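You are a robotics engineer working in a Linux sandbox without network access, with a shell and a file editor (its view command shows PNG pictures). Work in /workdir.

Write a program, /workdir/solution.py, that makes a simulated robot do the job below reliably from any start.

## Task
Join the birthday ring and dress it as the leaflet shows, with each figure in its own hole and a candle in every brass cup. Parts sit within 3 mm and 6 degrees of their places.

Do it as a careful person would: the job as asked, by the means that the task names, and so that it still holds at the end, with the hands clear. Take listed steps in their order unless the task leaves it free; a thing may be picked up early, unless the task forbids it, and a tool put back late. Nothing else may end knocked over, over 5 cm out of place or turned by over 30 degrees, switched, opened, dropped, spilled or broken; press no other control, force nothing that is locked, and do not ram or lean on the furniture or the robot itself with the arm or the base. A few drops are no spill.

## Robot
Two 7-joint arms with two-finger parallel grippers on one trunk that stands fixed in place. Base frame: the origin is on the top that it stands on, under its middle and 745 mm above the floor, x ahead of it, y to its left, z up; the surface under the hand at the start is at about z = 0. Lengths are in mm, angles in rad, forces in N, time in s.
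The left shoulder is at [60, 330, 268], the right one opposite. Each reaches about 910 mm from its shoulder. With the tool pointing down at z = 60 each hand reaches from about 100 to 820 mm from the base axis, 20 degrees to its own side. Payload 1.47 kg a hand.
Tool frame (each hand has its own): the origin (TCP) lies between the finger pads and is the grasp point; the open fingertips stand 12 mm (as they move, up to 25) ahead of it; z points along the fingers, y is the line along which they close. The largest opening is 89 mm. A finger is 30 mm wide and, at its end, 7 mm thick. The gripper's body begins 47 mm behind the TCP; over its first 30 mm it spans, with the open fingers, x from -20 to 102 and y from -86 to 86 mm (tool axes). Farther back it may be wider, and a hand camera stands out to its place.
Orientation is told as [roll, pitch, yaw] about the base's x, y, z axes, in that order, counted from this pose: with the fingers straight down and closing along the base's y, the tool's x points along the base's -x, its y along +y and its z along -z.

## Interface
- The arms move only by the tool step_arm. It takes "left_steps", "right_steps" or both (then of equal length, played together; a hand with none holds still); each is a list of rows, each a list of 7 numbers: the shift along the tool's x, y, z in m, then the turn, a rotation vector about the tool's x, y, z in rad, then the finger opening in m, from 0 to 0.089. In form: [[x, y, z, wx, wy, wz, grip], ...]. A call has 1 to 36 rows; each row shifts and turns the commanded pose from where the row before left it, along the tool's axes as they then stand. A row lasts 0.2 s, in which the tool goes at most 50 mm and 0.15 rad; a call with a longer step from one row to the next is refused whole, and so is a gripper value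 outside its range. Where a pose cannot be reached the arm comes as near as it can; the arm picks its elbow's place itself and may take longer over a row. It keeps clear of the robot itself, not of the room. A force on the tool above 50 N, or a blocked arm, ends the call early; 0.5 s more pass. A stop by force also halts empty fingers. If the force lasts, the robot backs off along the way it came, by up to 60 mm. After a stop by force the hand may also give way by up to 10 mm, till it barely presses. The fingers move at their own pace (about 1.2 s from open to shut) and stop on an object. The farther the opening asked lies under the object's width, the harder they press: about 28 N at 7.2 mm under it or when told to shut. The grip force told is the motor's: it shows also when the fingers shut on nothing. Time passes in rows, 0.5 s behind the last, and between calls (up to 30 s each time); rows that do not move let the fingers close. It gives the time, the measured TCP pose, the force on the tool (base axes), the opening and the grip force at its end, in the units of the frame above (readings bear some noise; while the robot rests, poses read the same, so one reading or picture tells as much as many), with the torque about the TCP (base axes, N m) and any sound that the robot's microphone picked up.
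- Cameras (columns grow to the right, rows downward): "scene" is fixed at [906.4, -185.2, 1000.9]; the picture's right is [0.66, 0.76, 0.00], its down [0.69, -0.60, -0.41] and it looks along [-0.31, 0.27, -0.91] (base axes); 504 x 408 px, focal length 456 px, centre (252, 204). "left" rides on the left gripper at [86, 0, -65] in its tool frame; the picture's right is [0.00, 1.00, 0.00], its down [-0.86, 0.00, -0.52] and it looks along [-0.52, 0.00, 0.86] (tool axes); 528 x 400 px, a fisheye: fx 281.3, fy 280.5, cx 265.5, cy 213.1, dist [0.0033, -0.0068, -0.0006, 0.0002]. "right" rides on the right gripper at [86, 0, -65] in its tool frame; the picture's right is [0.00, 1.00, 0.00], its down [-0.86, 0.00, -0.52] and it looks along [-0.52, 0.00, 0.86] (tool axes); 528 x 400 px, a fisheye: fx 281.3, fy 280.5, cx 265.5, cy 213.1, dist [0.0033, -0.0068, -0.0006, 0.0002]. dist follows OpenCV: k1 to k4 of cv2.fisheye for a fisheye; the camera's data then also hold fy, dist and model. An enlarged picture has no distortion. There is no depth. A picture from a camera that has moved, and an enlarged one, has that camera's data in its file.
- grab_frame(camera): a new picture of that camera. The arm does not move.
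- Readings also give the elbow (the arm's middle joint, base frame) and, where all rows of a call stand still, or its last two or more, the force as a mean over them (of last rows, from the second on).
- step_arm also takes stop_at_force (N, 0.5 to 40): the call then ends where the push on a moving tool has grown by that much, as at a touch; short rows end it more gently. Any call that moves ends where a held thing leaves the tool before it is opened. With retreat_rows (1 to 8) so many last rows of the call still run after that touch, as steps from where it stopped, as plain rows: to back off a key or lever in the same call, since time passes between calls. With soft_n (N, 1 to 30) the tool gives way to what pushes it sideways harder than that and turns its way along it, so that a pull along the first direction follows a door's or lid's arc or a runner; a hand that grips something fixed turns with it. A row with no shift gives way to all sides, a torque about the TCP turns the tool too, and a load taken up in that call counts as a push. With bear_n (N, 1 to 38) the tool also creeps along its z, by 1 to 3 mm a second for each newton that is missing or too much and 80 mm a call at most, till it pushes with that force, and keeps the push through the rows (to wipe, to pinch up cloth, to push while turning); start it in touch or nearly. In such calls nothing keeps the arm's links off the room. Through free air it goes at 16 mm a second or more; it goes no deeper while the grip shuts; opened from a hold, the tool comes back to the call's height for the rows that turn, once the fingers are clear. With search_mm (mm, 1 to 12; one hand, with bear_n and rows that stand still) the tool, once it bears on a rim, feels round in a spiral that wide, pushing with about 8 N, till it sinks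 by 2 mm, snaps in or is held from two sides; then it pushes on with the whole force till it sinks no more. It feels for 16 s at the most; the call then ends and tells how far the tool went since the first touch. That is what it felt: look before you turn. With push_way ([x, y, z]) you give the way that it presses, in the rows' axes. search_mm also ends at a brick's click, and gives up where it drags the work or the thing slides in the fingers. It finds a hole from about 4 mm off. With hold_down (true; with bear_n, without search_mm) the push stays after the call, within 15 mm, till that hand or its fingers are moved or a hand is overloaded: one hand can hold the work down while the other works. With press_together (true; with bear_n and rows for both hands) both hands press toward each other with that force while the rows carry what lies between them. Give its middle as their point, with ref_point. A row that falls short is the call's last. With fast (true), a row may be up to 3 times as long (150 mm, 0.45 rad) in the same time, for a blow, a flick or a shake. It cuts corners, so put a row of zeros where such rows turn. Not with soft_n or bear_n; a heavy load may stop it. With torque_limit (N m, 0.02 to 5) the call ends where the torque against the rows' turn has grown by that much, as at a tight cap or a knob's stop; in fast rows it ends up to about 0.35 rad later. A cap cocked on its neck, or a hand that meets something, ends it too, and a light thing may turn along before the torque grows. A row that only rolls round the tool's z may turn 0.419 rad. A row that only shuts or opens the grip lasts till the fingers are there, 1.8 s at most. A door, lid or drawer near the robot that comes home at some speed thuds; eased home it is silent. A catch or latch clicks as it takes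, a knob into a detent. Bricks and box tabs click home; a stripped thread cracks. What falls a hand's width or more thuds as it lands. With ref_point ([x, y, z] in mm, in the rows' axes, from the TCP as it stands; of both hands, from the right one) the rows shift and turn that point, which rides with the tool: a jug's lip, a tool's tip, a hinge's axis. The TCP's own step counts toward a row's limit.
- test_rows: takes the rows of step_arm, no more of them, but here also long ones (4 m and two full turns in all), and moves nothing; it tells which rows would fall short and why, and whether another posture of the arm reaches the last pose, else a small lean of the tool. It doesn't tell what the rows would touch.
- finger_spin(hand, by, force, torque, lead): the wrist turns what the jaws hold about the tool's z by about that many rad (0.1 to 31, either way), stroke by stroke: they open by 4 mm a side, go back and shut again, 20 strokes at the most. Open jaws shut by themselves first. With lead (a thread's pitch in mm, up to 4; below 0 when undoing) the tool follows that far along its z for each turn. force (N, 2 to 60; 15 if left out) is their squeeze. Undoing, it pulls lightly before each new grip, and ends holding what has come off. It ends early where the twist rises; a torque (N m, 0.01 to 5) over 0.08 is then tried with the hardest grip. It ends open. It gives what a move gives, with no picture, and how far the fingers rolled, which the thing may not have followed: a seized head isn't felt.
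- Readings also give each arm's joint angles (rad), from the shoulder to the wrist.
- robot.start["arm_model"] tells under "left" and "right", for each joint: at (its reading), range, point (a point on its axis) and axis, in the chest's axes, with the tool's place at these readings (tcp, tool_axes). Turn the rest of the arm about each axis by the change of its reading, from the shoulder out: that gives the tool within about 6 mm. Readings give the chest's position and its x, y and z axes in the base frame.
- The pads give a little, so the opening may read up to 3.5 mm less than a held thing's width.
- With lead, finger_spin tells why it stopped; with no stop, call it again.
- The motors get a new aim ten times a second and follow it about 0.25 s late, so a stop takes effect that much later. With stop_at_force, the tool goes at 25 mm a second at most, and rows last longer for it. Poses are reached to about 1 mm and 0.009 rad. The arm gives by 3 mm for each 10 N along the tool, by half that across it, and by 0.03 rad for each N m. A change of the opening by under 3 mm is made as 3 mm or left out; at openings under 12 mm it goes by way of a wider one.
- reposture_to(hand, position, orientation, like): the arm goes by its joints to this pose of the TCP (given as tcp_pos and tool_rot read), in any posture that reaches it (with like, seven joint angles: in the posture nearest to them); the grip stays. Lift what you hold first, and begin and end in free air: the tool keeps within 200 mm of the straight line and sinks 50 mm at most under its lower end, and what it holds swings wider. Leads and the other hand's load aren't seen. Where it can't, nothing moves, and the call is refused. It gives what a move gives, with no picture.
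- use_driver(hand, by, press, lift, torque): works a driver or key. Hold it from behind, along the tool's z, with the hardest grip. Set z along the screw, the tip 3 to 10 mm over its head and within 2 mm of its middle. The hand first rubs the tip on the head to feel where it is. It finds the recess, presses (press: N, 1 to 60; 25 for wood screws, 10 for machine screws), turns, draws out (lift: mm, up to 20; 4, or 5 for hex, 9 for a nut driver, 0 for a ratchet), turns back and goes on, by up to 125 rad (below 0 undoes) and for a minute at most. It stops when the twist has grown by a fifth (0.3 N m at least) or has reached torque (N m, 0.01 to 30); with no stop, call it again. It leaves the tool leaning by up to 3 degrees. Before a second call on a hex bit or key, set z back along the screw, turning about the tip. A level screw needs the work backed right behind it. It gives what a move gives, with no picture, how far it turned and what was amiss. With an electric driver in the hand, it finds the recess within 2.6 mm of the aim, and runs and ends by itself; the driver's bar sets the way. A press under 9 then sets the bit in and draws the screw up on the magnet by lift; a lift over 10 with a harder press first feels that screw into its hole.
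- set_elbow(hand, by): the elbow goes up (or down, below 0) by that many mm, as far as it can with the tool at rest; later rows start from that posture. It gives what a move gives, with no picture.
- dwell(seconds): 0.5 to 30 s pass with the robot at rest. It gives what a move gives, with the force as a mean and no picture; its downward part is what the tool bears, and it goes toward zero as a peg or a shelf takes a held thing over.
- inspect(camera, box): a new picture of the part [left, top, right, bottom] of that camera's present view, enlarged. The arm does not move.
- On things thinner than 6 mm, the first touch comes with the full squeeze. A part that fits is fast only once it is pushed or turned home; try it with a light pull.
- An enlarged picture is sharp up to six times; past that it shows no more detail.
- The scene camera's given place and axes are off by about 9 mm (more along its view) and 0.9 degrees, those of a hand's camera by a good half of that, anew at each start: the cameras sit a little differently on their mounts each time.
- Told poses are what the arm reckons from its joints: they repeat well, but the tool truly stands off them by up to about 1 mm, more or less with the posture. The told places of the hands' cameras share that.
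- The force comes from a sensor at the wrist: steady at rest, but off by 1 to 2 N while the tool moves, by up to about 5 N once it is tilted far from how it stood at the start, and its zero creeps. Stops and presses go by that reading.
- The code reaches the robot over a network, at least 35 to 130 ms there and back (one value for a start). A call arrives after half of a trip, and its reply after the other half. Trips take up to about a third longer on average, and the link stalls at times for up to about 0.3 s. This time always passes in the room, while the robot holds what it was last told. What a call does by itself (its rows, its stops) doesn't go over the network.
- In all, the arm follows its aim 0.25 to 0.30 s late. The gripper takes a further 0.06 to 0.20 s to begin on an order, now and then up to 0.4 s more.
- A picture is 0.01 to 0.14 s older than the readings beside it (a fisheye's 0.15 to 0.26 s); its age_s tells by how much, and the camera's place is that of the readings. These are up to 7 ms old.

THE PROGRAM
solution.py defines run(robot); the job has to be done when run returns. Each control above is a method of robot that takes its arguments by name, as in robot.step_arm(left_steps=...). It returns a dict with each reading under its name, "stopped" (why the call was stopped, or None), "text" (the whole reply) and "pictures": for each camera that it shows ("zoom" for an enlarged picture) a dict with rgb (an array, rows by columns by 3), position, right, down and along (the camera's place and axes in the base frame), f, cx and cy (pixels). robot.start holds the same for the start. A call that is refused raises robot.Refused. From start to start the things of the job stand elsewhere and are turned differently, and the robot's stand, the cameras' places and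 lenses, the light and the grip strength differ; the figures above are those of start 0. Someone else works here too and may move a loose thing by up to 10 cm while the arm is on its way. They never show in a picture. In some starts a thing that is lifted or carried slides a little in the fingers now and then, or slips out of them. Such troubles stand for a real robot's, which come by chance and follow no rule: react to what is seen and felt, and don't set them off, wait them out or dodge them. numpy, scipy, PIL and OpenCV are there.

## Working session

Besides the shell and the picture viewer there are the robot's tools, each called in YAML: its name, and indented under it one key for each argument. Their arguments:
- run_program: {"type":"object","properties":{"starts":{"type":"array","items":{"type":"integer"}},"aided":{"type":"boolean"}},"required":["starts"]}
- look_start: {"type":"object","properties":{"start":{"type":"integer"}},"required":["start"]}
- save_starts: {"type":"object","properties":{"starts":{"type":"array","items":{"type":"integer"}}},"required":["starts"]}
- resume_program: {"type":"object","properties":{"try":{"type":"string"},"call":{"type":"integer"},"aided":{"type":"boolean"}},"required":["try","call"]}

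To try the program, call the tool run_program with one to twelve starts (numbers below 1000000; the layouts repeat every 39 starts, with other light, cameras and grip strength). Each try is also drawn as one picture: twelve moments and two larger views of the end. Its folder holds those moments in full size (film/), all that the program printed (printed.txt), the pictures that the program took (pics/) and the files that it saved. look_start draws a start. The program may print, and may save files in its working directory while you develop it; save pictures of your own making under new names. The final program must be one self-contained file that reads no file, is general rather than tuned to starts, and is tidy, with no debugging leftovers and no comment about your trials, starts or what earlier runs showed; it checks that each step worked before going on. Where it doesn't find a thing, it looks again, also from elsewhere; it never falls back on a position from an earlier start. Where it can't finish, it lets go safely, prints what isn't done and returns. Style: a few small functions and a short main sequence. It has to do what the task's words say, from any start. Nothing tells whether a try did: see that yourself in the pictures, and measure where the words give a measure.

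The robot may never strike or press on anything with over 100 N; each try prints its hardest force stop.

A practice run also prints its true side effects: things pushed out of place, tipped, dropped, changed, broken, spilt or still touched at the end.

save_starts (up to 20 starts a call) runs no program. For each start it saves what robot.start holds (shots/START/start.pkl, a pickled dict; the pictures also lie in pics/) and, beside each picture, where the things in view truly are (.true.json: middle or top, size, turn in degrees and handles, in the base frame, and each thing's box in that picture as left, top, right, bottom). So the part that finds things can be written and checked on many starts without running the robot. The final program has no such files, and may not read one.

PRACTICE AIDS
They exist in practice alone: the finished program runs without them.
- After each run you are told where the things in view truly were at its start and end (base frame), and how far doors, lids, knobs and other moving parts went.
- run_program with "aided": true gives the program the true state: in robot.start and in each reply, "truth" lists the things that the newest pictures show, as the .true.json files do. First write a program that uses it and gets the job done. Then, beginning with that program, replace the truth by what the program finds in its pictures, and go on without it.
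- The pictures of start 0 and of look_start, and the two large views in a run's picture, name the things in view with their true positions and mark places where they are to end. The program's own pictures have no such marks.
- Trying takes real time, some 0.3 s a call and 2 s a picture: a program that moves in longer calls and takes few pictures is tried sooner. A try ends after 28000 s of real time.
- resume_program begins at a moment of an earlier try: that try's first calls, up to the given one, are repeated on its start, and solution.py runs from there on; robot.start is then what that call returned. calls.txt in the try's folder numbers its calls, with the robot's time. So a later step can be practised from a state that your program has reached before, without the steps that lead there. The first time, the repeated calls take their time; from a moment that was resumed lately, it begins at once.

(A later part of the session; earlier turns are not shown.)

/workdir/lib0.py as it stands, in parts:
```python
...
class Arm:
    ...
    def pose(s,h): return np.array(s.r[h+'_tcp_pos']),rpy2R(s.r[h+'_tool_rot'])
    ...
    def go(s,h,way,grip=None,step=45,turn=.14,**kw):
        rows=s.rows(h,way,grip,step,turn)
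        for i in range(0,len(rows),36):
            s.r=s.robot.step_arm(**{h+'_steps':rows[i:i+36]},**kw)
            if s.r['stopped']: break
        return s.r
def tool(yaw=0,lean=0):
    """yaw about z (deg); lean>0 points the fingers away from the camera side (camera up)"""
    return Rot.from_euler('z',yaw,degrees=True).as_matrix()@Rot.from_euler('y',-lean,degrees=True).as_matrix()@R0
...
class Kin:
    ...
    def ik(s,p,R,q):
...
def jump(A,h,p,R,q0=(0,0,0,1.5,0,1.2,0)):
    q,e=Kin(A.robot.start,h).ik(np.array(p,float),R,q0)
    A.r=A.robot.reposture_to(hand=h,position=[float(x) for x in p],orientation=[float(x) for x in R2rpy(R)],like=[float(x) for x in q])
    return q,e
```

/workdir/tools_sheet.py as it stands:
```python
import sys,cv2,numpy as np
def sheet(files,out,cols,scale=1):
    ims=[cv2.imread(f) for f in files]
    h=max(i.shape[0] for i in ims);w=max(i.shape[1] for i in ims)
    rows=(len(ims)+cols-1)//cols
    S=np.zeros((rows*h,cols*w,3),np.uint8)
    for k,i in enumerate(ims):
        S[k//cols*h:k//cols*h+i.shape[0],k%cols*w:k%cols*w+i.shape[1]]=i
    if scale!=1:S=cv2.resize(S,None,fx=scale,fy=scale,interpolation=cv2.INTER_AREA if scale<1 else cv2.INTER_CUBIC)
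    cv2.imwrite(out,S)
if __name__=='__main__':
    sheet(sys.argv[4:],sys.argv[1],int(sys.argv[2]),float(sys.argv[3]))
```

run_program:
  starts: [9]
  aided: true

```text
start 9: the program crashed; ended at 78 s after 48 calls; force stops 0; side effects: none; picture: runs/011_start9/film.png
truly, at the start (base frame, mm): yellow ring quarter middle [577.0, -235.0, 19.0], turned 102.0 degrees; red ring quarter middle [718.0, -162.0, 19.0], turned 85.0 degrees; blue ring quarter middle [451.0, -163.0, 19.0], turned 84.0 degrees; brass candle cup middle [697.0, 100.0, 23.0], turned -40.0 degrees; brass candle cup middle [690.0, 234.0, 23.0], turned -57.0 degrees; brass candle cup middle [514.0, 394.0, 14.0], turned -162.0 degrees; brass candle cup middle [650.0, 345.0, 23.0], turned -162.0 degrees; birthday candle middle [470.0, 144.0, 49.0], turned 90.0 degrees; birthday candle middle [470.0, 198.0, 49.0], turned 90.0 degrees; birthday candle middle [470.0, 252.0, 49.0], turned 90.0 degrees; birthday candle middle [470.0, 306.0, 49.0], turned 90.0 degrees; turned toadstool figure middle [617.0, 287.0, 38.0], turned -7.0 degrees; turned fir figure middle [598.0, 142.0, 44.0], turned -158.0 degrees; turned acorn figure middle [688.0, 398.0, 30.0], turned 144.0 degrees; turned gnome figure middle [602.0, 394.0, 36.0], turned 38.0 degrees; birthday ring leaflet middle [297.0, 9.0, 133.0], turned 91.0 degrees
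truly, at the end (base frame, mm): yellow ring quarter middle [548.0, -70.0, 19.0], turned 180.0 degrees; red ring quarter middle [618.0, 1.0, 19.0], turned -90.0 degrees; blue ring quarter middle [547.0, 74.0, 30.0], turned 0.0 degrees; brass candle cup middle [697.0, 100.0, 23.0], turned -40.0 degrees; brass candle cup middle [690.0, 234.0, 23.0], turned -57.0 degrees; brass candle cup middle [514.0, 394.0, 14.0], turned -162.0 degrees; brass candle cup middle [650.0, 345.0, 23.0], turned -162.0 degrees; birthday candle middle [470.0, 144.0, 49.0], turned 90.0 degrees; birthday candle middle [470.0, 198.0, 49.0], turned 90.0 degrees; birthday candle middle [470.0, 252.0, 49.0], turned 90.0 degrees; birthday candle middle [470.0, 306.0, 49.0], turned 90.0 degrees; turned toadstool figure middle [617.0, 287.0, 38.0], turned -8.0 degrees; turned fir figure middle [598.0, 142.0, 44.0], turned -158.0 degrees; turned acorn figure middle [688.0, 398.0, 30.0], turned 144.0 degrees; turned gnome figure middle [602.0, 394.0, 36.0], turned 38.0 degrees
Traceback (most recent call last):
  File "solution.py", line 110, in run
    peg(find('cup')[0],157.5,16,.04,17); peg(find('cup')[1],67.5,16,.04,17)
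    ~~~^^^^^^^^^^^^^^^^^^^^^^^^^^^^^^^^
  File "solution.py", line 103, in peg
    jump(A,h,[*o,200],tool(gy)); A.go(h,[([*o,z0+tip+60],tool(gy))],grip=gap); A.go(h,[([*o,z0+tip+24.5],tool(gy))],stop_at_force=10); L('at '+t['name'],h)
    ~~~~^^^^^^^^^^^^^^^^^^^^^^^
  File "solution.py", line 69, in jump
    A.r=A.robot.reposture_to(hand=h,position=[float(x) for x in p],orientation=[float(x) for x in R2rpy(R)],like=[float(x) for x in q])
        ~~~~~~~~~~~~~~~~~~~~^^^^^^^^^^^^^^^^^^^^^^^^^^^^^^^^^^^^^^^^^^^^^^^^^^^^^^^^^^^^^^^^^^^^^^^^^^^^^^^^^^^^^^^^^^^^^^^^^^^^^^^^^^^
Refused: it found no way there; nothing moved
```

```bash
cd /workdir && cut -c1-330 runs/011_start9/log.txt; ls runs/011_start9/pics | grep png
```

```text
at yellow 14.1 [568.6, -237.4, 33.8] [-0.003, 0.0, 1.773] F [-0.3, 0.0, -0.3] M [0.01, -0.01, -0.01] gap 62.0 0.0 None | ["right joints allow a turn about the tool's z of: [2.094, -5.236]"]
shut 16.0 [569.3, -237.4, 34.1] [-0.002, 0.0, 1.777] F [0.1, 0.1, 0.1] M [-0.01, -0.01, 0.01] gap 44.8 27.6 None | ["right joints allow a turn about the tool's z of: [2.094, -5.236]"]
up 17.2 [567.2, -236.9, 149.4] [0.0, 0.0, 1.777] F [-0.5, 0.1, -0.6] M [-0.01, -0.07, 0.0] gap 44.8 27.9 None | ["right joints allow a turn about the tool's z of: [1.571, -4.712]"]
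over 20.4 [544.9, -79.8, 62.5] [0.002, 0.004, -3.137] F [0.3, 0.1, -0.7] M [-0.02, 0.05, 0.01] gap 44.8 27.6 None | ["right joints allow a turn about the tool's z of: [3.142, -4.189]"]
in 21.8 [545.4, -78.6, 41.7] [0.004, -0.007, 3.138] F [0.0, 0.6, -0.5] M [-0.09, 0.01, 0.01] gap 44.8 27.4 None | ["right joints allow a turn about the tool's z of: [3.142, -4.189]"]
  down6 22.6 [545.4, -79.6, 40.4] [0.004, -0.007, 3.138] F [0.2, 0.6, -0.5] M [-0.07, 0.01, 0.0] gap 44.8 27.1 None | ["right joints allow a turn about the tool's z of: [3.142, -4.189]"]
  down3 23.4 [545.3, -78.9, 37.1] [0.004, -0.007, 3.14] F [0.3, 0.0, -0.4] M [-0.01, 0.03, 0.01] gap 44.8 27.6 None | ["right joints allow a turn about the tool's z of: [3.142, -4.189]"]
  down1.5 24.2 [545.3, -78.8, 35.5] [0.004, -0.007, 3.138] F [0.2, 0.0, -0.4] M [0.01, 0.03, 0.0] gap 44.8 27.5 None | ["right joints allow a turn about the tool's z of: [3.142, -4.189]"]
  down0 24.9 [545.6, -78.9, 34.3] [0.004, -0.005, 3.138] F [0.3, 0.3, 0.1] M [0.0, -0.04, 0.01] gap 44.8 27.2 None | ["right joints allow a turn about the tool's z of: [3.142, -4.189]"]
  down-1.5 25.7 [545.9, -78.4, 34.0] [-0.002, -0.002, 3.14] F [0.0, 1.1, 2.5] M [0.08, -0.14, 0.03] gap 44.8 27.5 None | ["right joints allow a turn about the tool's z of: [3.142, -4.189]"]
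bear 27.9 [546.0, -78.5, 33.9] [0.0, -0.007, 3.14] F [-1.9, -0.5, 13.2] M [-0.12, -0.12, 0.02] gap 44.8 27.1 None | ["right joints allow a turn about the tool's z of: [3.142, -4.189]"]
open 29.5 [545.5, -78.8, 33.9] [0.0, -0.007, 3.14] F [0.2, 0.1, 0.0] M [-0.02, 0.02, 0.0] gap 62.0 0.0 None | ["right joints allow a turn about the tool's z of: [3.142, -4.189]"]
at red 36.3 [709.9, -161.5, 34.9] [0.0, 0.002, -1.66] F [-0.3, 0.4, 0.3] M [-0.05, -0.05, 0.0] gap 62.0 0.0 None | ["right joints allow a turn about the tool's z of: [4.712, -2.094]"]
shut 38.2 [709.9, -161.5, 34.7] [0.0, 0.002, -1.66] F [-0.1, 0.4, 0.5] M [-0.02, -0.05, -0.01] gap 44.8 27.1 None | ["right joints allow a turn about the tool's z of: [4.712, -2.094]"]
up 40.2 [709.8, -160.6, 147.9] [-0.002, 0.002, -1.66] F [0.1, 0.2, -0.6] M [-0.04, 0.03, 0.01] gap 44.8 27.3 None | ["right joints allow a turn about the tool's z of: [4.538, -1.92]"]
over 46.6 [623.7, 0.2, 61.5] [0.0, 0.002, 1.573] F [-0.3, -0.2, -1.3] M [0.04, -0.03, 0.0] gap 44.8 26.9 None | ["right joints allow a turn about the tool's z of: [1.222, -5.585]"]
in 48.2 [624.5, -0.1, 51.1] [0.0, 0.0, 1.564] F [0.3, 0.3, -0.7] M [-0.04, 0.04, 0.01] gap 44.8 27.3 stopped in row 2 (right hand): the force on the tool changed by as much as was asked; the commanded pose now lies on the row's line, as far along as the tool got | ["right joints allow a turn about the tool's z of: [1.222, -5.585
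bear 50.3 [626.2, 0.9, 34.4] [-0.003, -0.007, 1.566] F [-3.5, -1.5, 10.9] M [-0.1, -0.03, 0.01] gap 44.8 26.9 None | ["right joints allow a turn about the tool's z of: [1.222, -5.585]"]
open 52.1 [626.2, 0.9, 34.4] [-0.003, -0.007, 1.566] F [-0.1, 0.3, 0.1] M [-0.04, -0.02, 0.0] gap 62.0 0.2 None | ["right joints allow a turn about the tool's z of: [1.222, -5.585]"]
at blue 60.7 [442.6, -162.4, 33.4] [0.002, 0.0, -1.674] F [-0.1, -0.1, -0.2] M [0.02, -0.02, 0.01] gap 62.0 0.0 None | ["right joints allow a turn about the tool's z of: [4.887, -2.094]"]
shut 62.5 [442.4, -161.7, 33.3] [0.002, 0.0, -1.674] F [0.3, 0.0, 0.1] M [-0.02, 0.06, 0.01] gap 44.8 27.1 None | ["right joints allow a turn about the tool's z of: [4.887, -2.094]"]
up 63.6 [442.0, -161.8, 149.1] [0.002, 0.0, -1.674] F [-0.6, 0.3, -0.9] M [-0.04, -0.07, -0.01] gap 44.8 26.6 None | ["right joints allow a turn about the tool's z of: [4.014, -1.92]"]
over 67.8 [544.4, 79.5, 62.4] [-0.005, -0.005, -3.14] F [0.1, 0.1, -1.0] M [-0.01, 0.01, 0.01] gap 44.8 27.3 None | ["right joints allow a turn about the tool's z of: [2.618, -4.189]"]
in 69.3 [545.4, 79.2, 52.2] [0.001, -0.003, 3.14] F [0.2, 0.1, -0.7] M [0.0, 0.03, 0.01] gap 44.8 27.5 stopped in row 3 (right hand): the force on the tool changed by as much as was asked; the commanded pose now lies on the row's line, as far along as the tool got | ["right joints allow a turn about the tool's z of: [2.793, -4.1
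bear 71.4 [547.0, 80.1, 50.8] [0.016, 0.002, 3.138] F [-1.1, -0.5, 12.2] M [-0.24, 0.1, -0.01] gap 44.8 27.4 None | ["right joints allow a turn about the tool's z of: [2.793, -4.189]"]
open 73.0 [547.0, 79.9, 50.8] [0.017, 0.002, 3.138] F [0.3, 0.0, 0.0] M [0.01, 0.05, 0.0] gap 62.0 0.1 None | ["right joints allow a turn about the tool's z of: [2.618, -4.189]"]
000_left.png
000_right.png
000_scene.png
013_right.png
025_right.png
036_right.png
042_right.png
052_right.png
058_right.png
```

View /workdir/runs/011_start9/film.png

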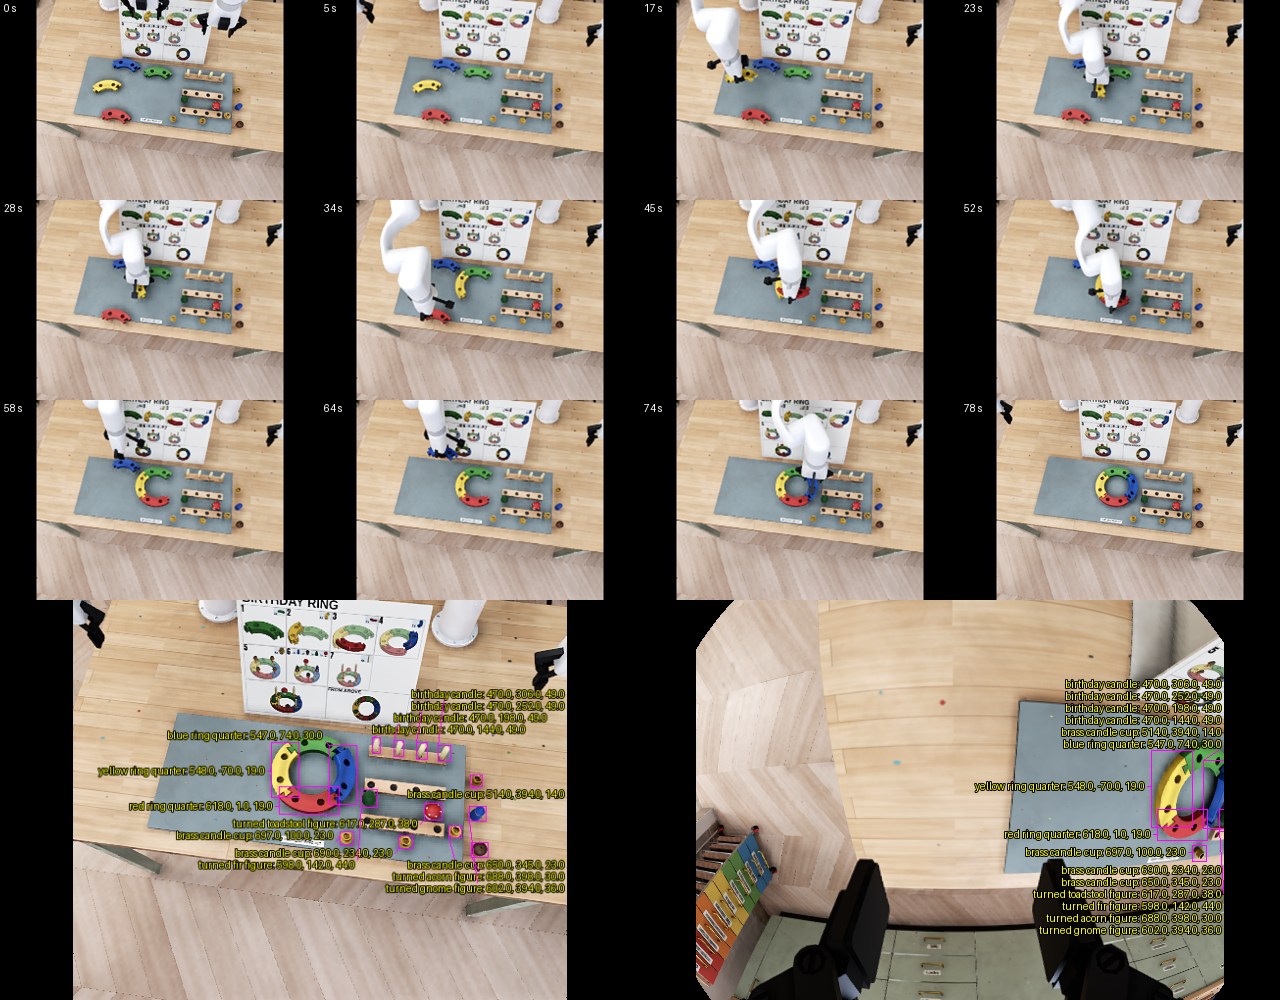

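```bash
cd /workdir && python3 tools_sheet.py tmp/a.png 3 1 runs/011_start9/pics/0{13,25,36,42,52,58}_right.png
```

```text
(no output)
```

View /workdir/tmp/a.png

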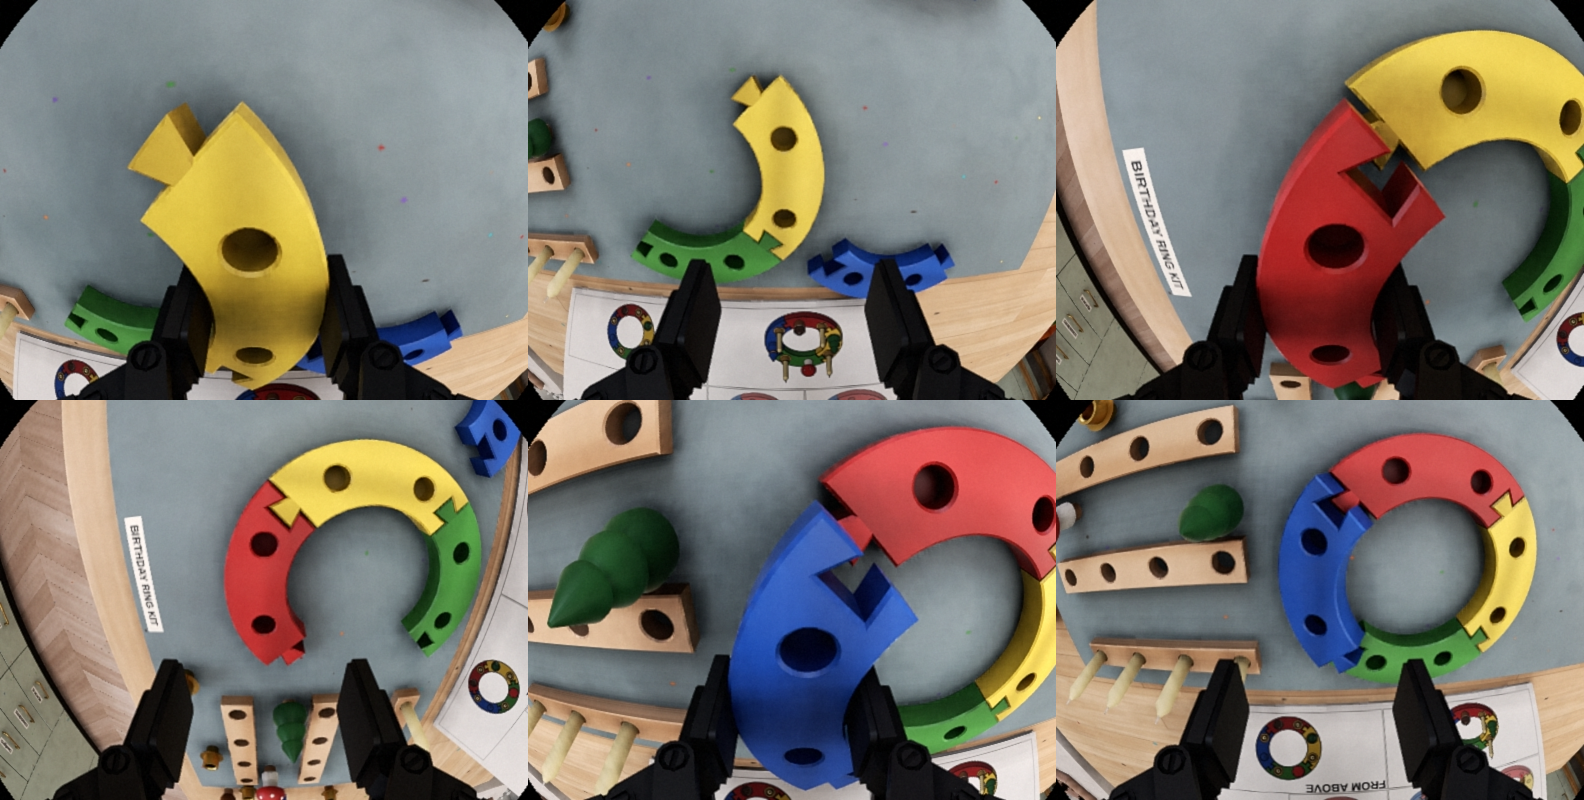

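```bash
cd /workdir && cat > body.py <<'EOF'
def run(robot):
    A=Arm(robot); log=open('log.txt','w',buffering=1); T=robot.start['truth']
    def L(tag,h):
        r=A.r; print(tag,r['time'],r[h+'_tcp_pos'],r[h+'_tool_rot'],'F',r[h+'_force'],'M',r[h+'_ft_torque'],'gap',r[h+'_finger_gap'],r[h+'_gripper_force'],(r['stopped'] or '')[:60],'|',[l for l in r['text'].split('\n') if not l.startswith(('left','right','time','chest','truth','stopped'))][:4],file=log)
    def find(n): return sorted([t for t in T if n in t['name']],key=lambda t:t['centre'][0])
    def green(h):
        r=robot.grab_frame(camera=h); g=[t for t in r['truth'] if 'green' in t['name']]; print('   truth',[(t['name'][:12],t['centre'],t['yaw'],t['tilt'],t['foot_top_z']) for t in r['truth'] if np.hypot(t['centre'][0]-480,t['centre'][1])<60],file=log); return g
    for h,sg in (('right',-1),('left',1)):
        p,R=A.pose(h); A.go(h,[(p*[1,1,0]+[0,0,330],None),([450,sg*450,330],None)])
    C=np.array([545.4,0]); h='left'
    jump(A,h,[500,300,250],tool(90))
    hole=lambda a:C+79*np.array([np.cos(np.radians(a)),np.sin(np.radians(a))])
    def peg(t,ang,tip,gap,foot,off=(0,0),gy=90):
        o=np.array(t['centre'][:2]); z0=t['foot_top_z'][0]
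        A.go(h,[([*o,200],tool(gy))]); A.go(h,[([*o,z0+tip+60],tool(gy))],grip=gap); A.go(h,[([*o,z0+tip+24.5],tool(gy))],stop_at_force=10); L('at '+t['name'],h)
        A.go(h,[A.pose(h)],grip=0); L('shut',h); A.go(h,[([*o,200],None)]); L('up',h); robot.grab_frame(camera=h)
        d=hole(ang)+off; A.go(h,[([*d,200],tool(90))]); A.go(h,[([*d,foot+tip+24.5+22],tool(90))]); green(h); L('over',h)
        A.go(h,[([*d,foot+tip+24.5-6],None)],stop_at_force=5,step=5); L('in',h)
        A.r=robot.step_arm(**{h+'_steps':[[0,0,0,0,0,0,0]]*8},bear_n=12,soft_n=2); L('bear',h)
        A.r=robot.step_arm(**{h+'_steps':[[0,0,0,0,0,0,0]]*8},bear_n=25,soft_n=2); L('bear',h)
        A.go(h,[A.pose(h)],grip=gap); L('open',h); A.go(h,[([*d,200],None)]); green(h)
    peg(find('cup')[0],157.5,16,.04,17,(1.5,0))
    peg(find('birthday candle')[0],157.5,45,.03,31,(0,0),0)
    peg(find('toadstool')[0],202.5,30,.055,17,(0,0),0)
    A.go(h,[([520,0,200],None),([520,0,38],None)],grip=0); A.go(h,[([485,0,38],None)],stop_at_force=8); L('push',h); A.go(h,[([500,0,200],None)],grip=.089); green(h)
EOF
cat lib0.py body.py > solution.py
```

```text
(no output)
```

run_program:
  starts: [9]
  aided: true

```text
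start 9: the program ran to its end; ended at 80 s after 52 calls; force stops 0; side effects: none; picture: runs/012_start9/film.png
truly, at the start (base frame, mm): yellow ring quarter middle [577.0, -235.0, 19.0], turned 102.0 degrees; red ring quarter middle [718.0, -162.0, 19.0], turned 85.0 degrees; blue ring quarter middle [451.0, -163.0, 19.0], turned 84.0 degrees; brass candle cup middle [697.0, 100.0, 23.0], turned -40.0 degrees; brass candle cup middle [690.0, 234.0, 23.0], turned -57.0 degrees; brass candle cup middle [514.0, 394.0, 14.0], turned -162.0 degrees; brass candle cup middle [650.0, 345.0, 23.0], turned -162.0 degrees; birthday candle middle [470.0, 144.0, 49.0], turned 90.0 degrees; birthday candle middle [470.0, 198.0, 49.0], turned 90.0 degrees; birthday candle middle [470.0, 252.0, 49.0], turned 90.0 degrees; birthday candle middle [470.0, 306.0, 49.0], turned 90.0 degrees; turned toadstool figure middle [617.0, 287.0, 38.0], turned -7.0 degrees; turned fir figure middle [598.0, 142.0, 44.0], turned -158.0 degrees; turned acorn figure middle [688.0, 398.0, 30.0], turned 144.0 degrees; turned gnome figure middle [602.0, 394.0, 36.0], turned 38.0 degrees; birthday ring leaflet middle [297.0, 9.0, 133.0], turned 91.0 degrees
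truly, at the end (base frame, mm): yellow ring quarter middle [577.0, -235.0, 19.0], turned 102.0 degrees; red ring quarter middle [718.0, -162.0, 19.0], turned 85.0 degrees; blue ring quarter middle [451.0, -163.0, 19.0], turned 84.0 degrees; brass candle cup middle [697.0, 100.0, 23.0], turned -40.0 degrees; brass candle cup middle [690.0, 234.0, 23.0], turned -57.0 degrees; brass candle cup middle [454.0, 30.0, 31.0], turned -160.0 degrees; brass candle cup middle [650.0, 345.0, 23.0], turned -162.0 degrees; birthday candle middle [454.0, 30.0, 71.0], turned 180.0 degrees; birthday candle middle [470.0, 198.0, 49.0], turned 90.0 degrees; birthday candle middle [470.0, 252.0, 49.0], turned 90.0 degrees; birthday candle middle [470.0, 306.0, 49.0], turned 90.0 degrees; turned toadstool figure middle [455.0, -30.0, 46.0], turned 85.0 degrees; turned fir figure middle [598.0, 142.0, 44.0], turned -158.0 degrees; turned acorn figure middle [688.0, 398.0, 30.0], turned 144.0 degrees; turned gnome figure middle [602.0, 394.0, 36.0], turned 38.0 degrees; green ring quarter middle [457.0, 0.0, 19.0], turned 91.0 degrees
```

```bash
cd /workdir && cut -c1-330 runs/012_start9/log.txt; python3 tools_sheet.py tmp/a.png 3 1 $(ls runs/012_start9/pics/*left.png | tail -n +2 | head -9)
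```

```text
at brass candle cup 13.0 [513.7, 394.4, 40.0] [-0.003, 0.0, 1.569] F [-0.1, 0.0, 0.3] M [-0.01, -0.02, 0.0] gap 40.4 0.0  | []
shut 14.4 [513.7, 394.4, 40.1] [-0.003, 0.0, 1.569] F [0.1, 0.0, 0.3] M [-0.01, -0.01, 0.0] gap 20.4 27.6  | []
up 15.8 [514.9, 393.6, 200.4] [-0.002, 0.0, 1.568] F [0.2, 0.3, -0.6] M [-0.04, 0.04, -0.01] gap 20.4 28.0  | []
   truth [('brass candle', [473.0, 31.0, 54.0], -162.0, 0, [40.0, 69.0]), ('green ring q', [475.0, 0.0, 19.0], 90.0, 0, [9.0, 29.0])]
over 19.5 [473.1, 30.9, 80.4] [0.004, 0.0, 1.571] F [0.1, 0.0, -0.3] M [-0.01, 0.0, 0.0] gap 20.4 27.4  | []
in 21.5 [474.7, 29.8, 57.1] [-0.004, -0.002, 1.573] F [0.3, 0.6, 0.6] M [-0.06, 0.06, -0.01] gap 20.4 27.8 stopped in row 6 (left hand): the force on the tool changed  | []
bear 23.7 [475.1, 29.5, 57.0] [-0.009, 0.002, 1.572] F [-1.0, 1.2, 11.3] M [0.01, 0.13, -0.01] gap 20.4 28.3  | []
bear 25.9 [475.1, 29.5, 56.5] [-0.01, 0.009, 1.571] F [-1.5, 1.6, 24.8] M [0.04, 0.21, -0.01] gap 20.4 28.0  | []
open 27.8 [474.9, 29.6, 56.5] [-0.009, 0.009, 1.571] F [0.1, 0.3, 0.0] M [-0.05, 0.01, -0.01] gap 39.6 0.1  | []
   truth [('brass candle', [475.0, 29.0, 31.0], -163.0, 0, [17.0, 46.0]), ('green ring q', [477.0, -1.0, 19.0], 88.0, 0, [9.0, 29.0])]
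at birthday candle 35.4 [470.4, 143.9, 79.0] [0.004, 0.003, 0.002] F [0.2, 0.2, 0.1] M [-0.03, 0.02, 0.0] gap 29.6 0.0  | []
shut 36.8 [470.6, 143.9, 79.2] [0.003, -0.005, 0.002] F [0.0, 0.1, 0.1] M [-0.02, -0.01, 0.0] gap 12.4 27.6  | []
up 38.0 [470.1, 144.3, 200.6] [0.002, -0.003, 0.0] F [0.6, 0.5, -0.4] M [-0.07, 0.08, -0.01] gap 12.4 27.5  | []
   truth [('brass candle', [475.0, 29.0, 31.0], -163.0, 0, [17.0, 46.0]), ('birthday can', [472.0, 30.0, 91.0], 180.0, 0, [52.0, 131.0]), ('green ring q', [477.0, -1.0, 19.0], 88.0, 0, [9.0, 29.0])]
over 42.2 [472.6, 30.5, 122.6] [0.0, 0.004, 1.571] F [0.4, 0.1, 0.1] M [-0.02, 0.05, -0.01] gap 12.4 27.7  | []
in 43.5 [472.4, 30.6, 115.2] [0.002, 0.002, 1.571] F [-0.1, 0.2, -0.1] M [-0.03, -0.02, -0.01] gap 12.4 28.4 stopped in row 3 (left hand): the force on the tool changed  | []
bear 45.7 [473.0, 29.9, 101.4] [-0.002, 0.005, 1.569] F [0.0, 0.1, 9.5] M [-0.09, 0.0, 0.01] gap 12.4 27.6  | []
bear 47.9 [473.5, 29.5, 101.3] [0.004, 0.0, 1.567] F [-1.0, 1.4, 24.9] M [-0.04, 0.1, 0.0] gap 12.4 27.5  | []
open 49.7 [473.4, 29.6, 101.3] [0.005, -0.002, 1.567] F [0.0, 0.3, 0.1] M [-0.04, -0.02, 0.0] gap 30.4 0.3  | []
   truth [('brass candle', [473.0, 30.0, 31.0], -161.0, 0, [17.0, 46.0]), ('birthday can', [473.0, 30.0, 71.0], 179.0, 0, [31.0, 110.0]), ('green ring q', [476.0, 0.0, 19.0], 90.0, 0, [9.0, 29.0])]
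at turned toadstool figure 57.2 [617.1, 287.0, 63.6] [0.0, -0.002, 0.005] F [0.1, 0.1, 0.3] M [-0.01, -0.01, -0.01] gap 55.2 0.1  | []
shut 59.1 [617.0, 287.3, 63.6] [0.0, -0.002, 0.0] F [-0.2, 0.0, 0.2] M [-0.01, -0.02, -0.01] gap 37.2 27.3  | []
up 60.5 [615.7, 286.3, 198.7] [0.0, 0.002, 0.0] F [0.2, 0.4, -0.3] M [-0.06, 0.04, -0.01] gap 37.2 27.0  | []
   truth [('brass candle', [473.0, 30.0, 31.0], -161.0, 0, [17.0, 46.0]), ('birthday can', [473.0, 30.0, 71.0], 179.0, 0, [31.0, 110.0]), ('turned toads', [471.0, -30.0, 68.0], 83.0, 0, [38.0, 97.0]), ('green ring q', [476.0, 0.0, 19.0], 90.0, 0, [9.0, 29.0])]
over 64.9 [471.2, -30.5, 92.9] [-0.002, 0.004, 1.576] F [0.0, 0.3, 0.1] M [-0.04, -0.01, -0.01] gap 37.2 27.6  | []
in 66.8 [472.5, -30.3, 71.5] [-0.002, 0.004, 1.576] F [-0.2, 0.1, 0.7] M [-0.03, -0.04, 0.0] gap 37.2 27.4 stopped in row 6 (left hand): the force on the tool changed  | []
bear 69.0 [473.2, -31.0, 71.2] [0.0, 0.004, 1.574] F [-1.9, 2.1, 12.8] M [-0.02, 0.0, 0.0] gap 37.2 27.4  | []
bear 71.2 [473.1, -31.1, 69.8] [-0.011, 0.01, 1.573] F [-1.1, 1.7, 23.4] M [-0.03, 0.02, -0.05] gap 37.2 27.4  | []
open 72.8 [472.7, -30.7, 69.7] [-0.009, 0.009, 1.573] F [0.0, 0.3, -0.1] M [-0.05, 0.01, -0.01] gap 54.8 0.1  | []
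   truth [('brass candle', [473.0, 30.0, 31.0], -161.0, 0, [17.0, 46.0]), ('birthday can', [473.0, 30.0, 71.0], 179.0, 0, [31.0, 110.0]), ('turned toads', [473.0, -30.0, 46.0], 84.0, 0, [17.0, 75.0]), ('green ring q', [476.0, 0.0, 19.0], 90.0, 0, [9.0, 29.0])]
push 78.0 [484.6, 0.1, 38.5] [0.007, 0.003, 1.571] F [0.8, 0.1, 0.4] M [-0.02, 0.04, 0.0] gap 0.0 20.2  | []
   truth [('brass candle', [454.0, 30.0, 31.0], -160.0, 0, [17.0, 46.0]), ('birthday can', [454.0, 30.0, 71.0], 180.0, 0, [31.0, 110.0]), ('turned toads', [455.0, -30.0, 46.0], 85.0, 0, [17.0, 75.0]), ('green ring q', [457.0, 0.0, 19.0], 91.0, 0, [9.0, 29.0])]
```

View /workdir/tmp/a.png

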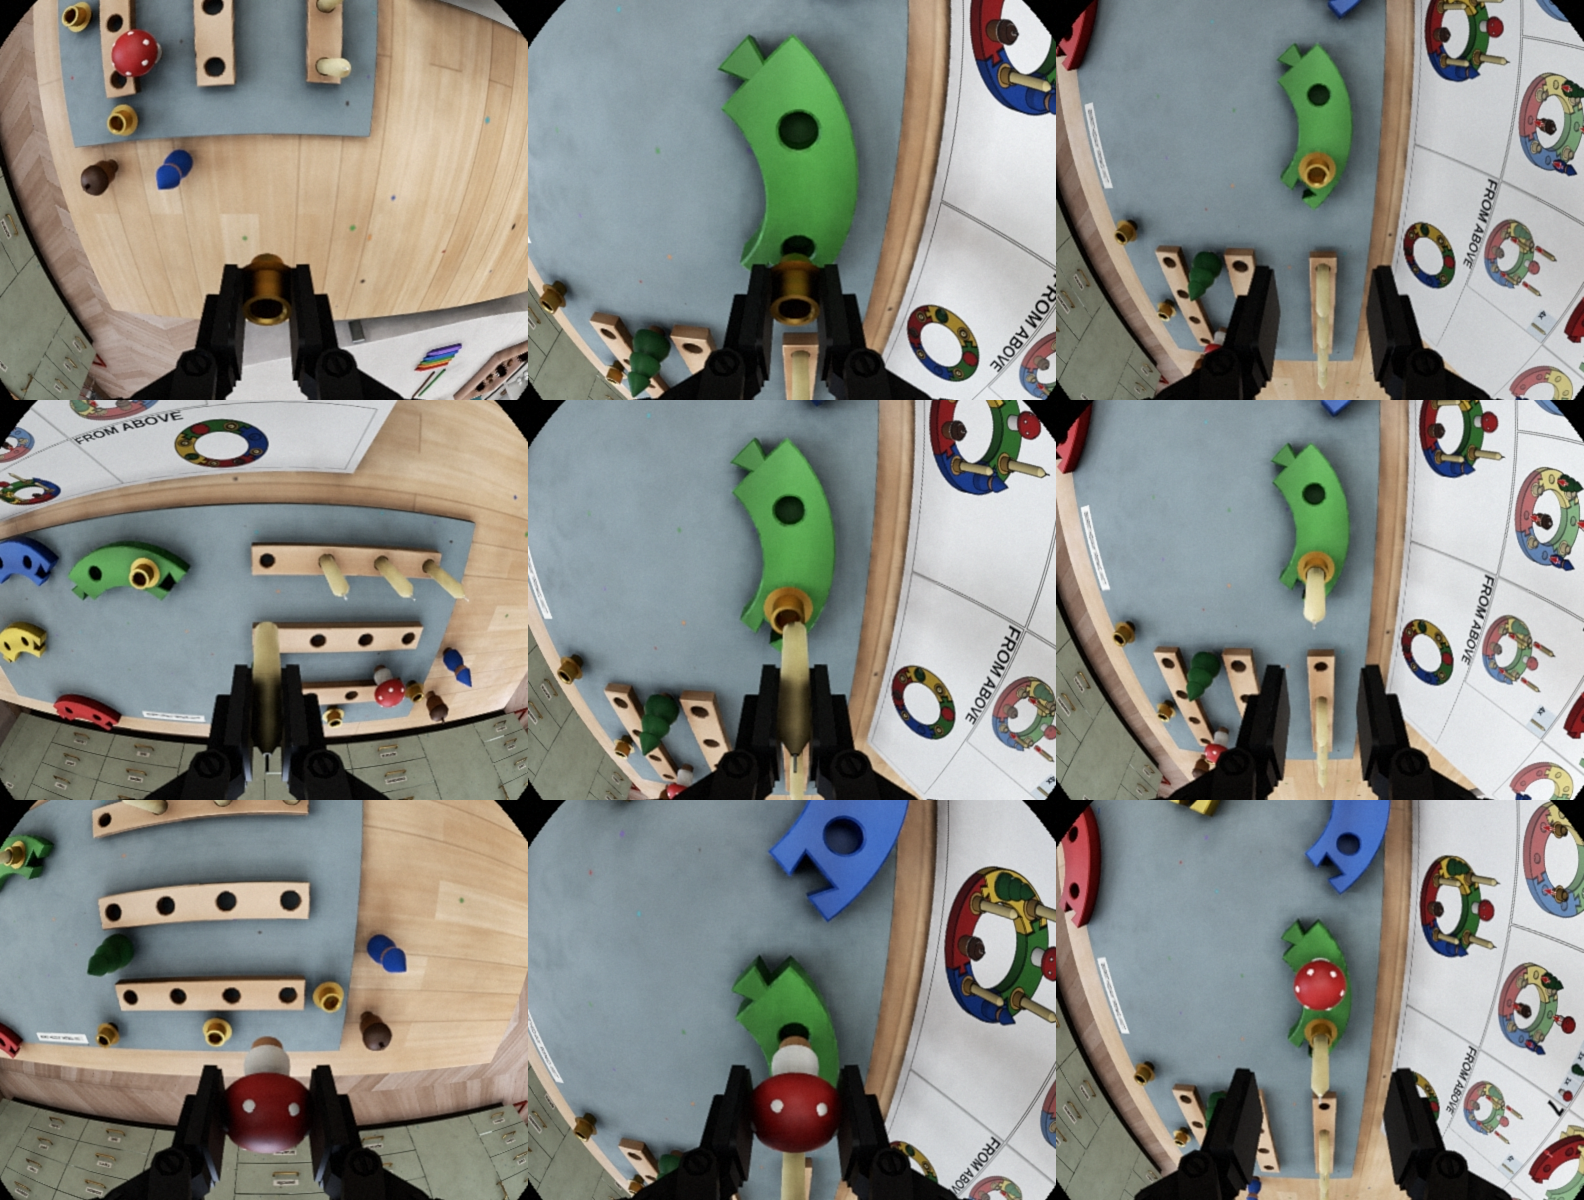

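```bash
cd /workdir
cat > body.py <<'EOF'
def run(robot):
    A=Arm(robot); log=open('log.txt','w',buffering=1)
    for h,sg in (('right',-1),('left',1)):
        p,R=A.pose(h); A.go(h,[(p*[1,1,0]+[0,0,330],None),([450,sg*450,330],None)])
    h='left'; cmd=list(A.pose(h)); A.pose0=A.pose
    def mv(tag,p,R,**kw):
        A.pose=lambda h:tuple(cmd)
        A.go(h,[(p,R)],**kw); cmd[:]=np.array(p,float),R; q,Q=A.pose0(h)
        k=Kin(robot.start,h).ik(np.array(p,float),R,(0,0,0,1.5,0,1.2,0))[0]
        print(tag,A.r['time'],np.round(q-p,1),np.round(Rot.from_matrix(Q@R.T).as_rotvec()*1000),np.round(A.r[h+'_joint angles'],2),np.round(k,2) if tag=='big' else '',(A.r['stopped'] or '')[:50],file=log)
    for p,R in [([550,300,150],tool(90)),([550,0,150],tool(30)),([680,100,150],tool(-60)),([550,-100,160],tool(-100)),([550,200,150],tool(0,40)),([550,200,150],tool(90,-40)),([500,350,150],tool(60))]:
        p=np.array(p,float); mv('big',p,R); mv(' zero',p,R); mv(' 2x',p+[2,0,0],R); mv(' 1y',p+[2,1,0],R); mv(' -10z',p+[2,1,-10],R,step=5); mv(' -20z',p+[2,1,-30],R,stop_at_force=5)
EOF
cat lib0.py body.py > solution.py
```

```text
(no output)
```

run_program:
  starts: [9]
  aided: true

```text
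start 9: the program ran to its end; ended at 60 s after 44 calls; force stops 0; side effects: none; picture: runs/013_start9/film.png
truly, at the start (base frame, mm): yellow ring quarter middle [577.0, -235.0, 19.0], turned 102.0 degrees; red ring quarter middle [718.0, -162.0, 19.0], turned 85.0 degrees; blue ring quarter middle [451.0, -163.0, 19.0], turned 84.0 degrees; brass candle cup middle [697.0, 100.0, 23.0], turned -40.0 degrees; brass candle cup middle [690.0, 234.0, 23.0], turned -57.0 degrees; brass candle cup middle [514.0, 394.0, 14.0], turned -162.0 degrees; brass candle cup middle [650.0, 345.0, 23.0], turned -162.0 degrees; birthday candle middle [470.0, 144.0, 49.0], turned 90.0 degrees; birthday candle middle [470.0, 198.0, 49.0], turned 90.0 degrees; birthday candle middle [470.0, 252.0, 49.0], turned 90.0 degrees; birthday candle middle [470.0, 306.0, 49.0], turned 90.0 degrees; turned toadstool figure middle [617.0, 287.0, 38.0], turned -7.0 degrees; turned fir figure middle [598.0, 142.0, 44.0], turned -158.0 degrees; turned acorn figure middle [688.0, 398.0, 30.0], turned 144.0 degrees; turned gnome figure middle [602.0, 394.0, 36.0], turned 38.0 degrees; birthday ring leaflet middle [297.0, 9.0, 133.0], turned 91.0 degrees
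truly, at the end (base frame, mm): yellow ring quarter middle [577.0, -235.0, 19.0], turned 102.0 degrees; red ring quarter middle [718.0, -162.0, 19.0], turned 85.0 degrees; blue ring quarter middle [451.0, -163.0, 19.0], turned 84.0 degrees; brass candle cup middle [697.0, 100.0, 23.0], turned -40.0 degrees; brass candle cup middle [690.0, 234.0, 23.0], turned -57.0 degrees; brass candle cup middle [514.0, 394.0, 14.0], turned -162.0 degrees; brass candle cup middle [650.0, 345.0, 23.0], turned -162.0 degrees; birthday candle middle [470.0, 144.0, 49.0], turned 90.0 degrees; birthday candle middle [470.0, 198.0, 49.0], turned 90.0 degrees; birthday candle middle [470.0, 252.0, 49.0], turned 91.0 degrees; birthday candle middle [470.0, 306.0, 49.0], turned 90.0 degrees; turned toadstool figure middle [617.0, 287.0, 38.0], turned -8.0 degrees; turned fir figure middle [598.0, 142.0, 44.0], turned -158.0 degrees; turned acorn figure middle [688.0, 398.0, 30.0], turned 144.0 degrees; turned gnome figure middle [602.0, 394.0, 36.0], turned 38.0 degrees; birthday ring leaflet middle [286.0, 8.0, 133.0], turned 93.0 degrees
```

```bash
cd /workdir && cat runs/013_start9/log.txt
```

```text
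big 9.1 [-0.5  0.8 -1.1] [ 2.  2. -2.] [ 2.07 -0.43 -1.91  2.06 -0.49  0.99 -1.16] [ 0.06  0.16  0.    2.08 -0.    0.9  -1.51] 
 zero 9.9 [-0.5  0.7 -1. ] [ 2.  2. -2.] [ 2.07 -0.43 -1.91  2.06 -0.49  0.99 -1.16]  
 2x 10.8 [ 0.1  1.1 -0.6] [ 2.  2. -2.] [ 2.08 -0.44 -1.92  2.05 -0.5   1.   -1.16]  
 1y 11.6 [-0.3  1.3 -0.8] [ 2.  2. -2.] [ 2.07 -0.44 -1.92  2.05 -0.5   1.   -1.16]  
 -10z 12.6 [-0.4  1.  -0.6] [ 2.  2. -2.] [ 2.09 -0.45 -1.94  2.06 -0.52  0.98 -1.14]  
 -20z 13.9 [-0.5  0.8  0. ] [ 2.  2. -2.] [ 2.13 -0.49 -1.98  2.08 -0.56  0.94 -1.11]  
big 16.9 [ 0.2  2.  -1.4] [5. 5. 3.] [ 2.9  -0.84 -1.98  1.58 -0.79  1.27 -1.56] [ 0.59  0.47  0.    1.63 -0.    1.04 -2.03] 
 zero 18.5 [ 0.3  1.5 -1.2] [5. 5. 3.] [ 2.91 -0.84 -1.99  1.58 -0.79  1.27 -1.56]  
 2x 19.3 [-0.3  1.6 -1.2] [3. 4. 3.] [ 2.91 -0.84 -1.99  1.57 -0.79  1.27 -1.56]  
 1y 20.1 [-0.3  1.5 -1.2] [3. 4. 3.] [ 2.9  -0.84 -1.99  1.58 -0.79  1.27 -1.56]  
 -10z 21.1 [-0.2  1.4 -1.3] [5. 5. 3.] [ 2.92 -0.84 -2.01  1.59 -0.79  1.24 -1.57]  
 -20z 22.6 [ 0.   1.3 -1.9] [5. 5. 3.] [ 2.92 -0.87 -2.03  1.61 -0.82  1.21 -1.55]  
big 25.4 [-18.3 -13.6  -6.1] [ -1.   6. 218.] [ 2.83 -1.34 -1.54  1.2  -1.36  1.68 -3.07] [ 0.36  0.75  0.    1.19 -0.    1.2   2.45] 
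 zero 26.2 [-17.9 -12.8  -5.6] [  2.   6. 222.] [ 2.84 -1.34 -1.54  1.2  -1.36  1.69 -3.06]  
 2x 27.0 [-18.2 -13.1  -6.1] [  0.   5. 222.] [ 2.84 -1.38 -1.48  1.18 -1.42  1.72 -3.06]  
 1y 27.8 [-18.5 -12.7  -6.1] [  0.   5. 222.] [ 2.84 -1.38 -1.48  1.19 -1.42  1.72 -3.06]  
 -10z 28.8 [-18.6 -12.1  -6.4] [  2.   6. 222.] [ 2.83 -1.39 -1.5   1.2  -1.43  1.71 -3.06]  
 -20z 30.2 [-18.4 -12.1  -6. ] [  2.   6. 222.] [ 2.82 -1.42 -1.52  1.23 -1.44  1.68 -3.05]  
big 31.2 [109.  176.9 -43.9] [  4.   5. 885.] [ 2.86 -1.52 -1.37  1.22 -1.58  1.78 -3.06] [ 0.72  0.7   0.    1.24 -0.    1.2   2.12] 
 zero 32.0 [109.2 177.1 -43.7] [  4.   5. 885.] [ 2.86 -1.51 -1.37  1.22 -1.58  1.78 -3.06]  
 2x 32.8 [108.6 180.4 -43.6] [ -0.   4. 893.] [ 2.85 -1.54 -1.34  1.22 -1.61  1.8  -3.06]  
 1y 33.6 [107.  178.2 -44. ] [  1.  -5. 885.] [ 2.84 -1.51 -1.38  1.24 -1.58  1.77 -3.06]  
 -10z 34.6 [107.  178.6 -43.7] [  1.  -3. 885.] [ 2.83 -1.52 -1.39  1.25 -1.59  1.76 -3.06]  
 -20z 36.0 [107.5 178.5 -43.6] [  1.  -3. 885.] [ 2.83 -1.55 -1.42  1.26 -1.6   1.72 -3.05]  
big 39.4 [-122.8   67.2  -42.4] [ -8.   7. 887.] [ 2.09 -1.46 -1.35  2.64 -1.79  2.1  -0.78] [ 0.16  0.04  0.    2.41 -1.56  0.1  -1.46] 
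 zero 40.4 [-123.3   66.9  -42.6] [ -2.   7. 888.] [ 2.09 -1.46 -1.35  2.64 -1.79  2.1  -0.78]  
 2x 41.2 [-123.8   68.8  -43.8] [  2.   3. 888.] [ 2.09 -1.45 -1.36  2.64 -1.8   2.1  -0.78]  
 1y 42.0 [-124.5   67.7  -43.5] [  1.   1. 887.] [ 2.09 -1.45 -1.36  2.64 -1.8   2.1  -0.78]  
 -10z 43.0 [-124.2   68.1  -42.3] [ -2.   7. 891.] [ 2.08 -1.45 -1.39  2.65 -1.81  2.08 -0.77]  
 -20z 44.4 [-124.    67.4  -31.8] [ -2.  11. 888.] [ 2.08 -1.45 -1.42  2.65 -1.84  2.07 -0.77]  stopped in row 1 (left hand): the force on the too
big 48.1 [-122.9   67.2  -30.9] [ -0.   3. 885.] [ 1.12 -1.68 -1.61  2.85 -1.75  0.98  0.18] [ 0.    0.24 -0.    2.08  0.85  1.02 -2.11] 
 zero 48.9 [-123.1   67.2  -30.9] [ -2.   4. 883.] [ 1.12 -1.68 -1.61  2.85 -1.75  0.97  0.17]  
 2x 49.7 [-124.1   68.6  -32.2] [ -2.   4. 883.] [ 1.12 -1.68 -1.62  2.85 -1.75  0.97  0.17]  
 1y 50.5 [-124.6   68.4  -32.2] [ -2.   4. 883.] [ 1.12 -1.68 -1.62  2.85 -1.75  0.97  0.16]  
 -10z 51.6 [-124.5   68.1  -31.9] [ -2.   4. 883.] [ 1.12 -1.68 -1.66  2.85 -1.79  0.96  0.16]  
 -20z 53.0 [-125.6   68.1  -32.1] [ -2.   4. 883.] [ 1.11 -1.67 -1.75  2.84 -1.87  0.92  0.16]  
big 55.0 [-221.8  -26.6  -31.5] [ -0.  -3. 882.] [ 1.07 -1.47 -1.05  2.93 -1.04  1.58 -0.32] [-0.05  0.   -0.    2.27 -0.    0.86 -2.14] 
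 zero 55.8 [-221.5  -26.6  -31.2] [  2.   2. 883.] [ 1.08 -1.47 -1.05  2.92 -1.04  1.58 -0.32]  
 2x 56.6 [-222.5  -25.   -31.6] [  2.   2. 883.] [ 1.08 -1.46 -1.05  2.92 -1.04  1.58 -0.33]  
 1y 57.4 [-222.4  -26.   -31.5] [  2.   2. 883.] [ 1.08 -1.46 -1.05  2.92 -1.04  1.58 -0.33]  
 -10z 58.4 [-223.4  -25.1  -31.2] [  2.   2. 883.] [ 1.06 -1.46 -1.09  2.94 -1.08  1.56 -0.33]  
 -20z 59.8 [-223.   -25.5  -31.3] [  2.   2. 883.] [ 1.05 -1.45 -1.18  2.96 -1.17  1.52 -0.33]  
```

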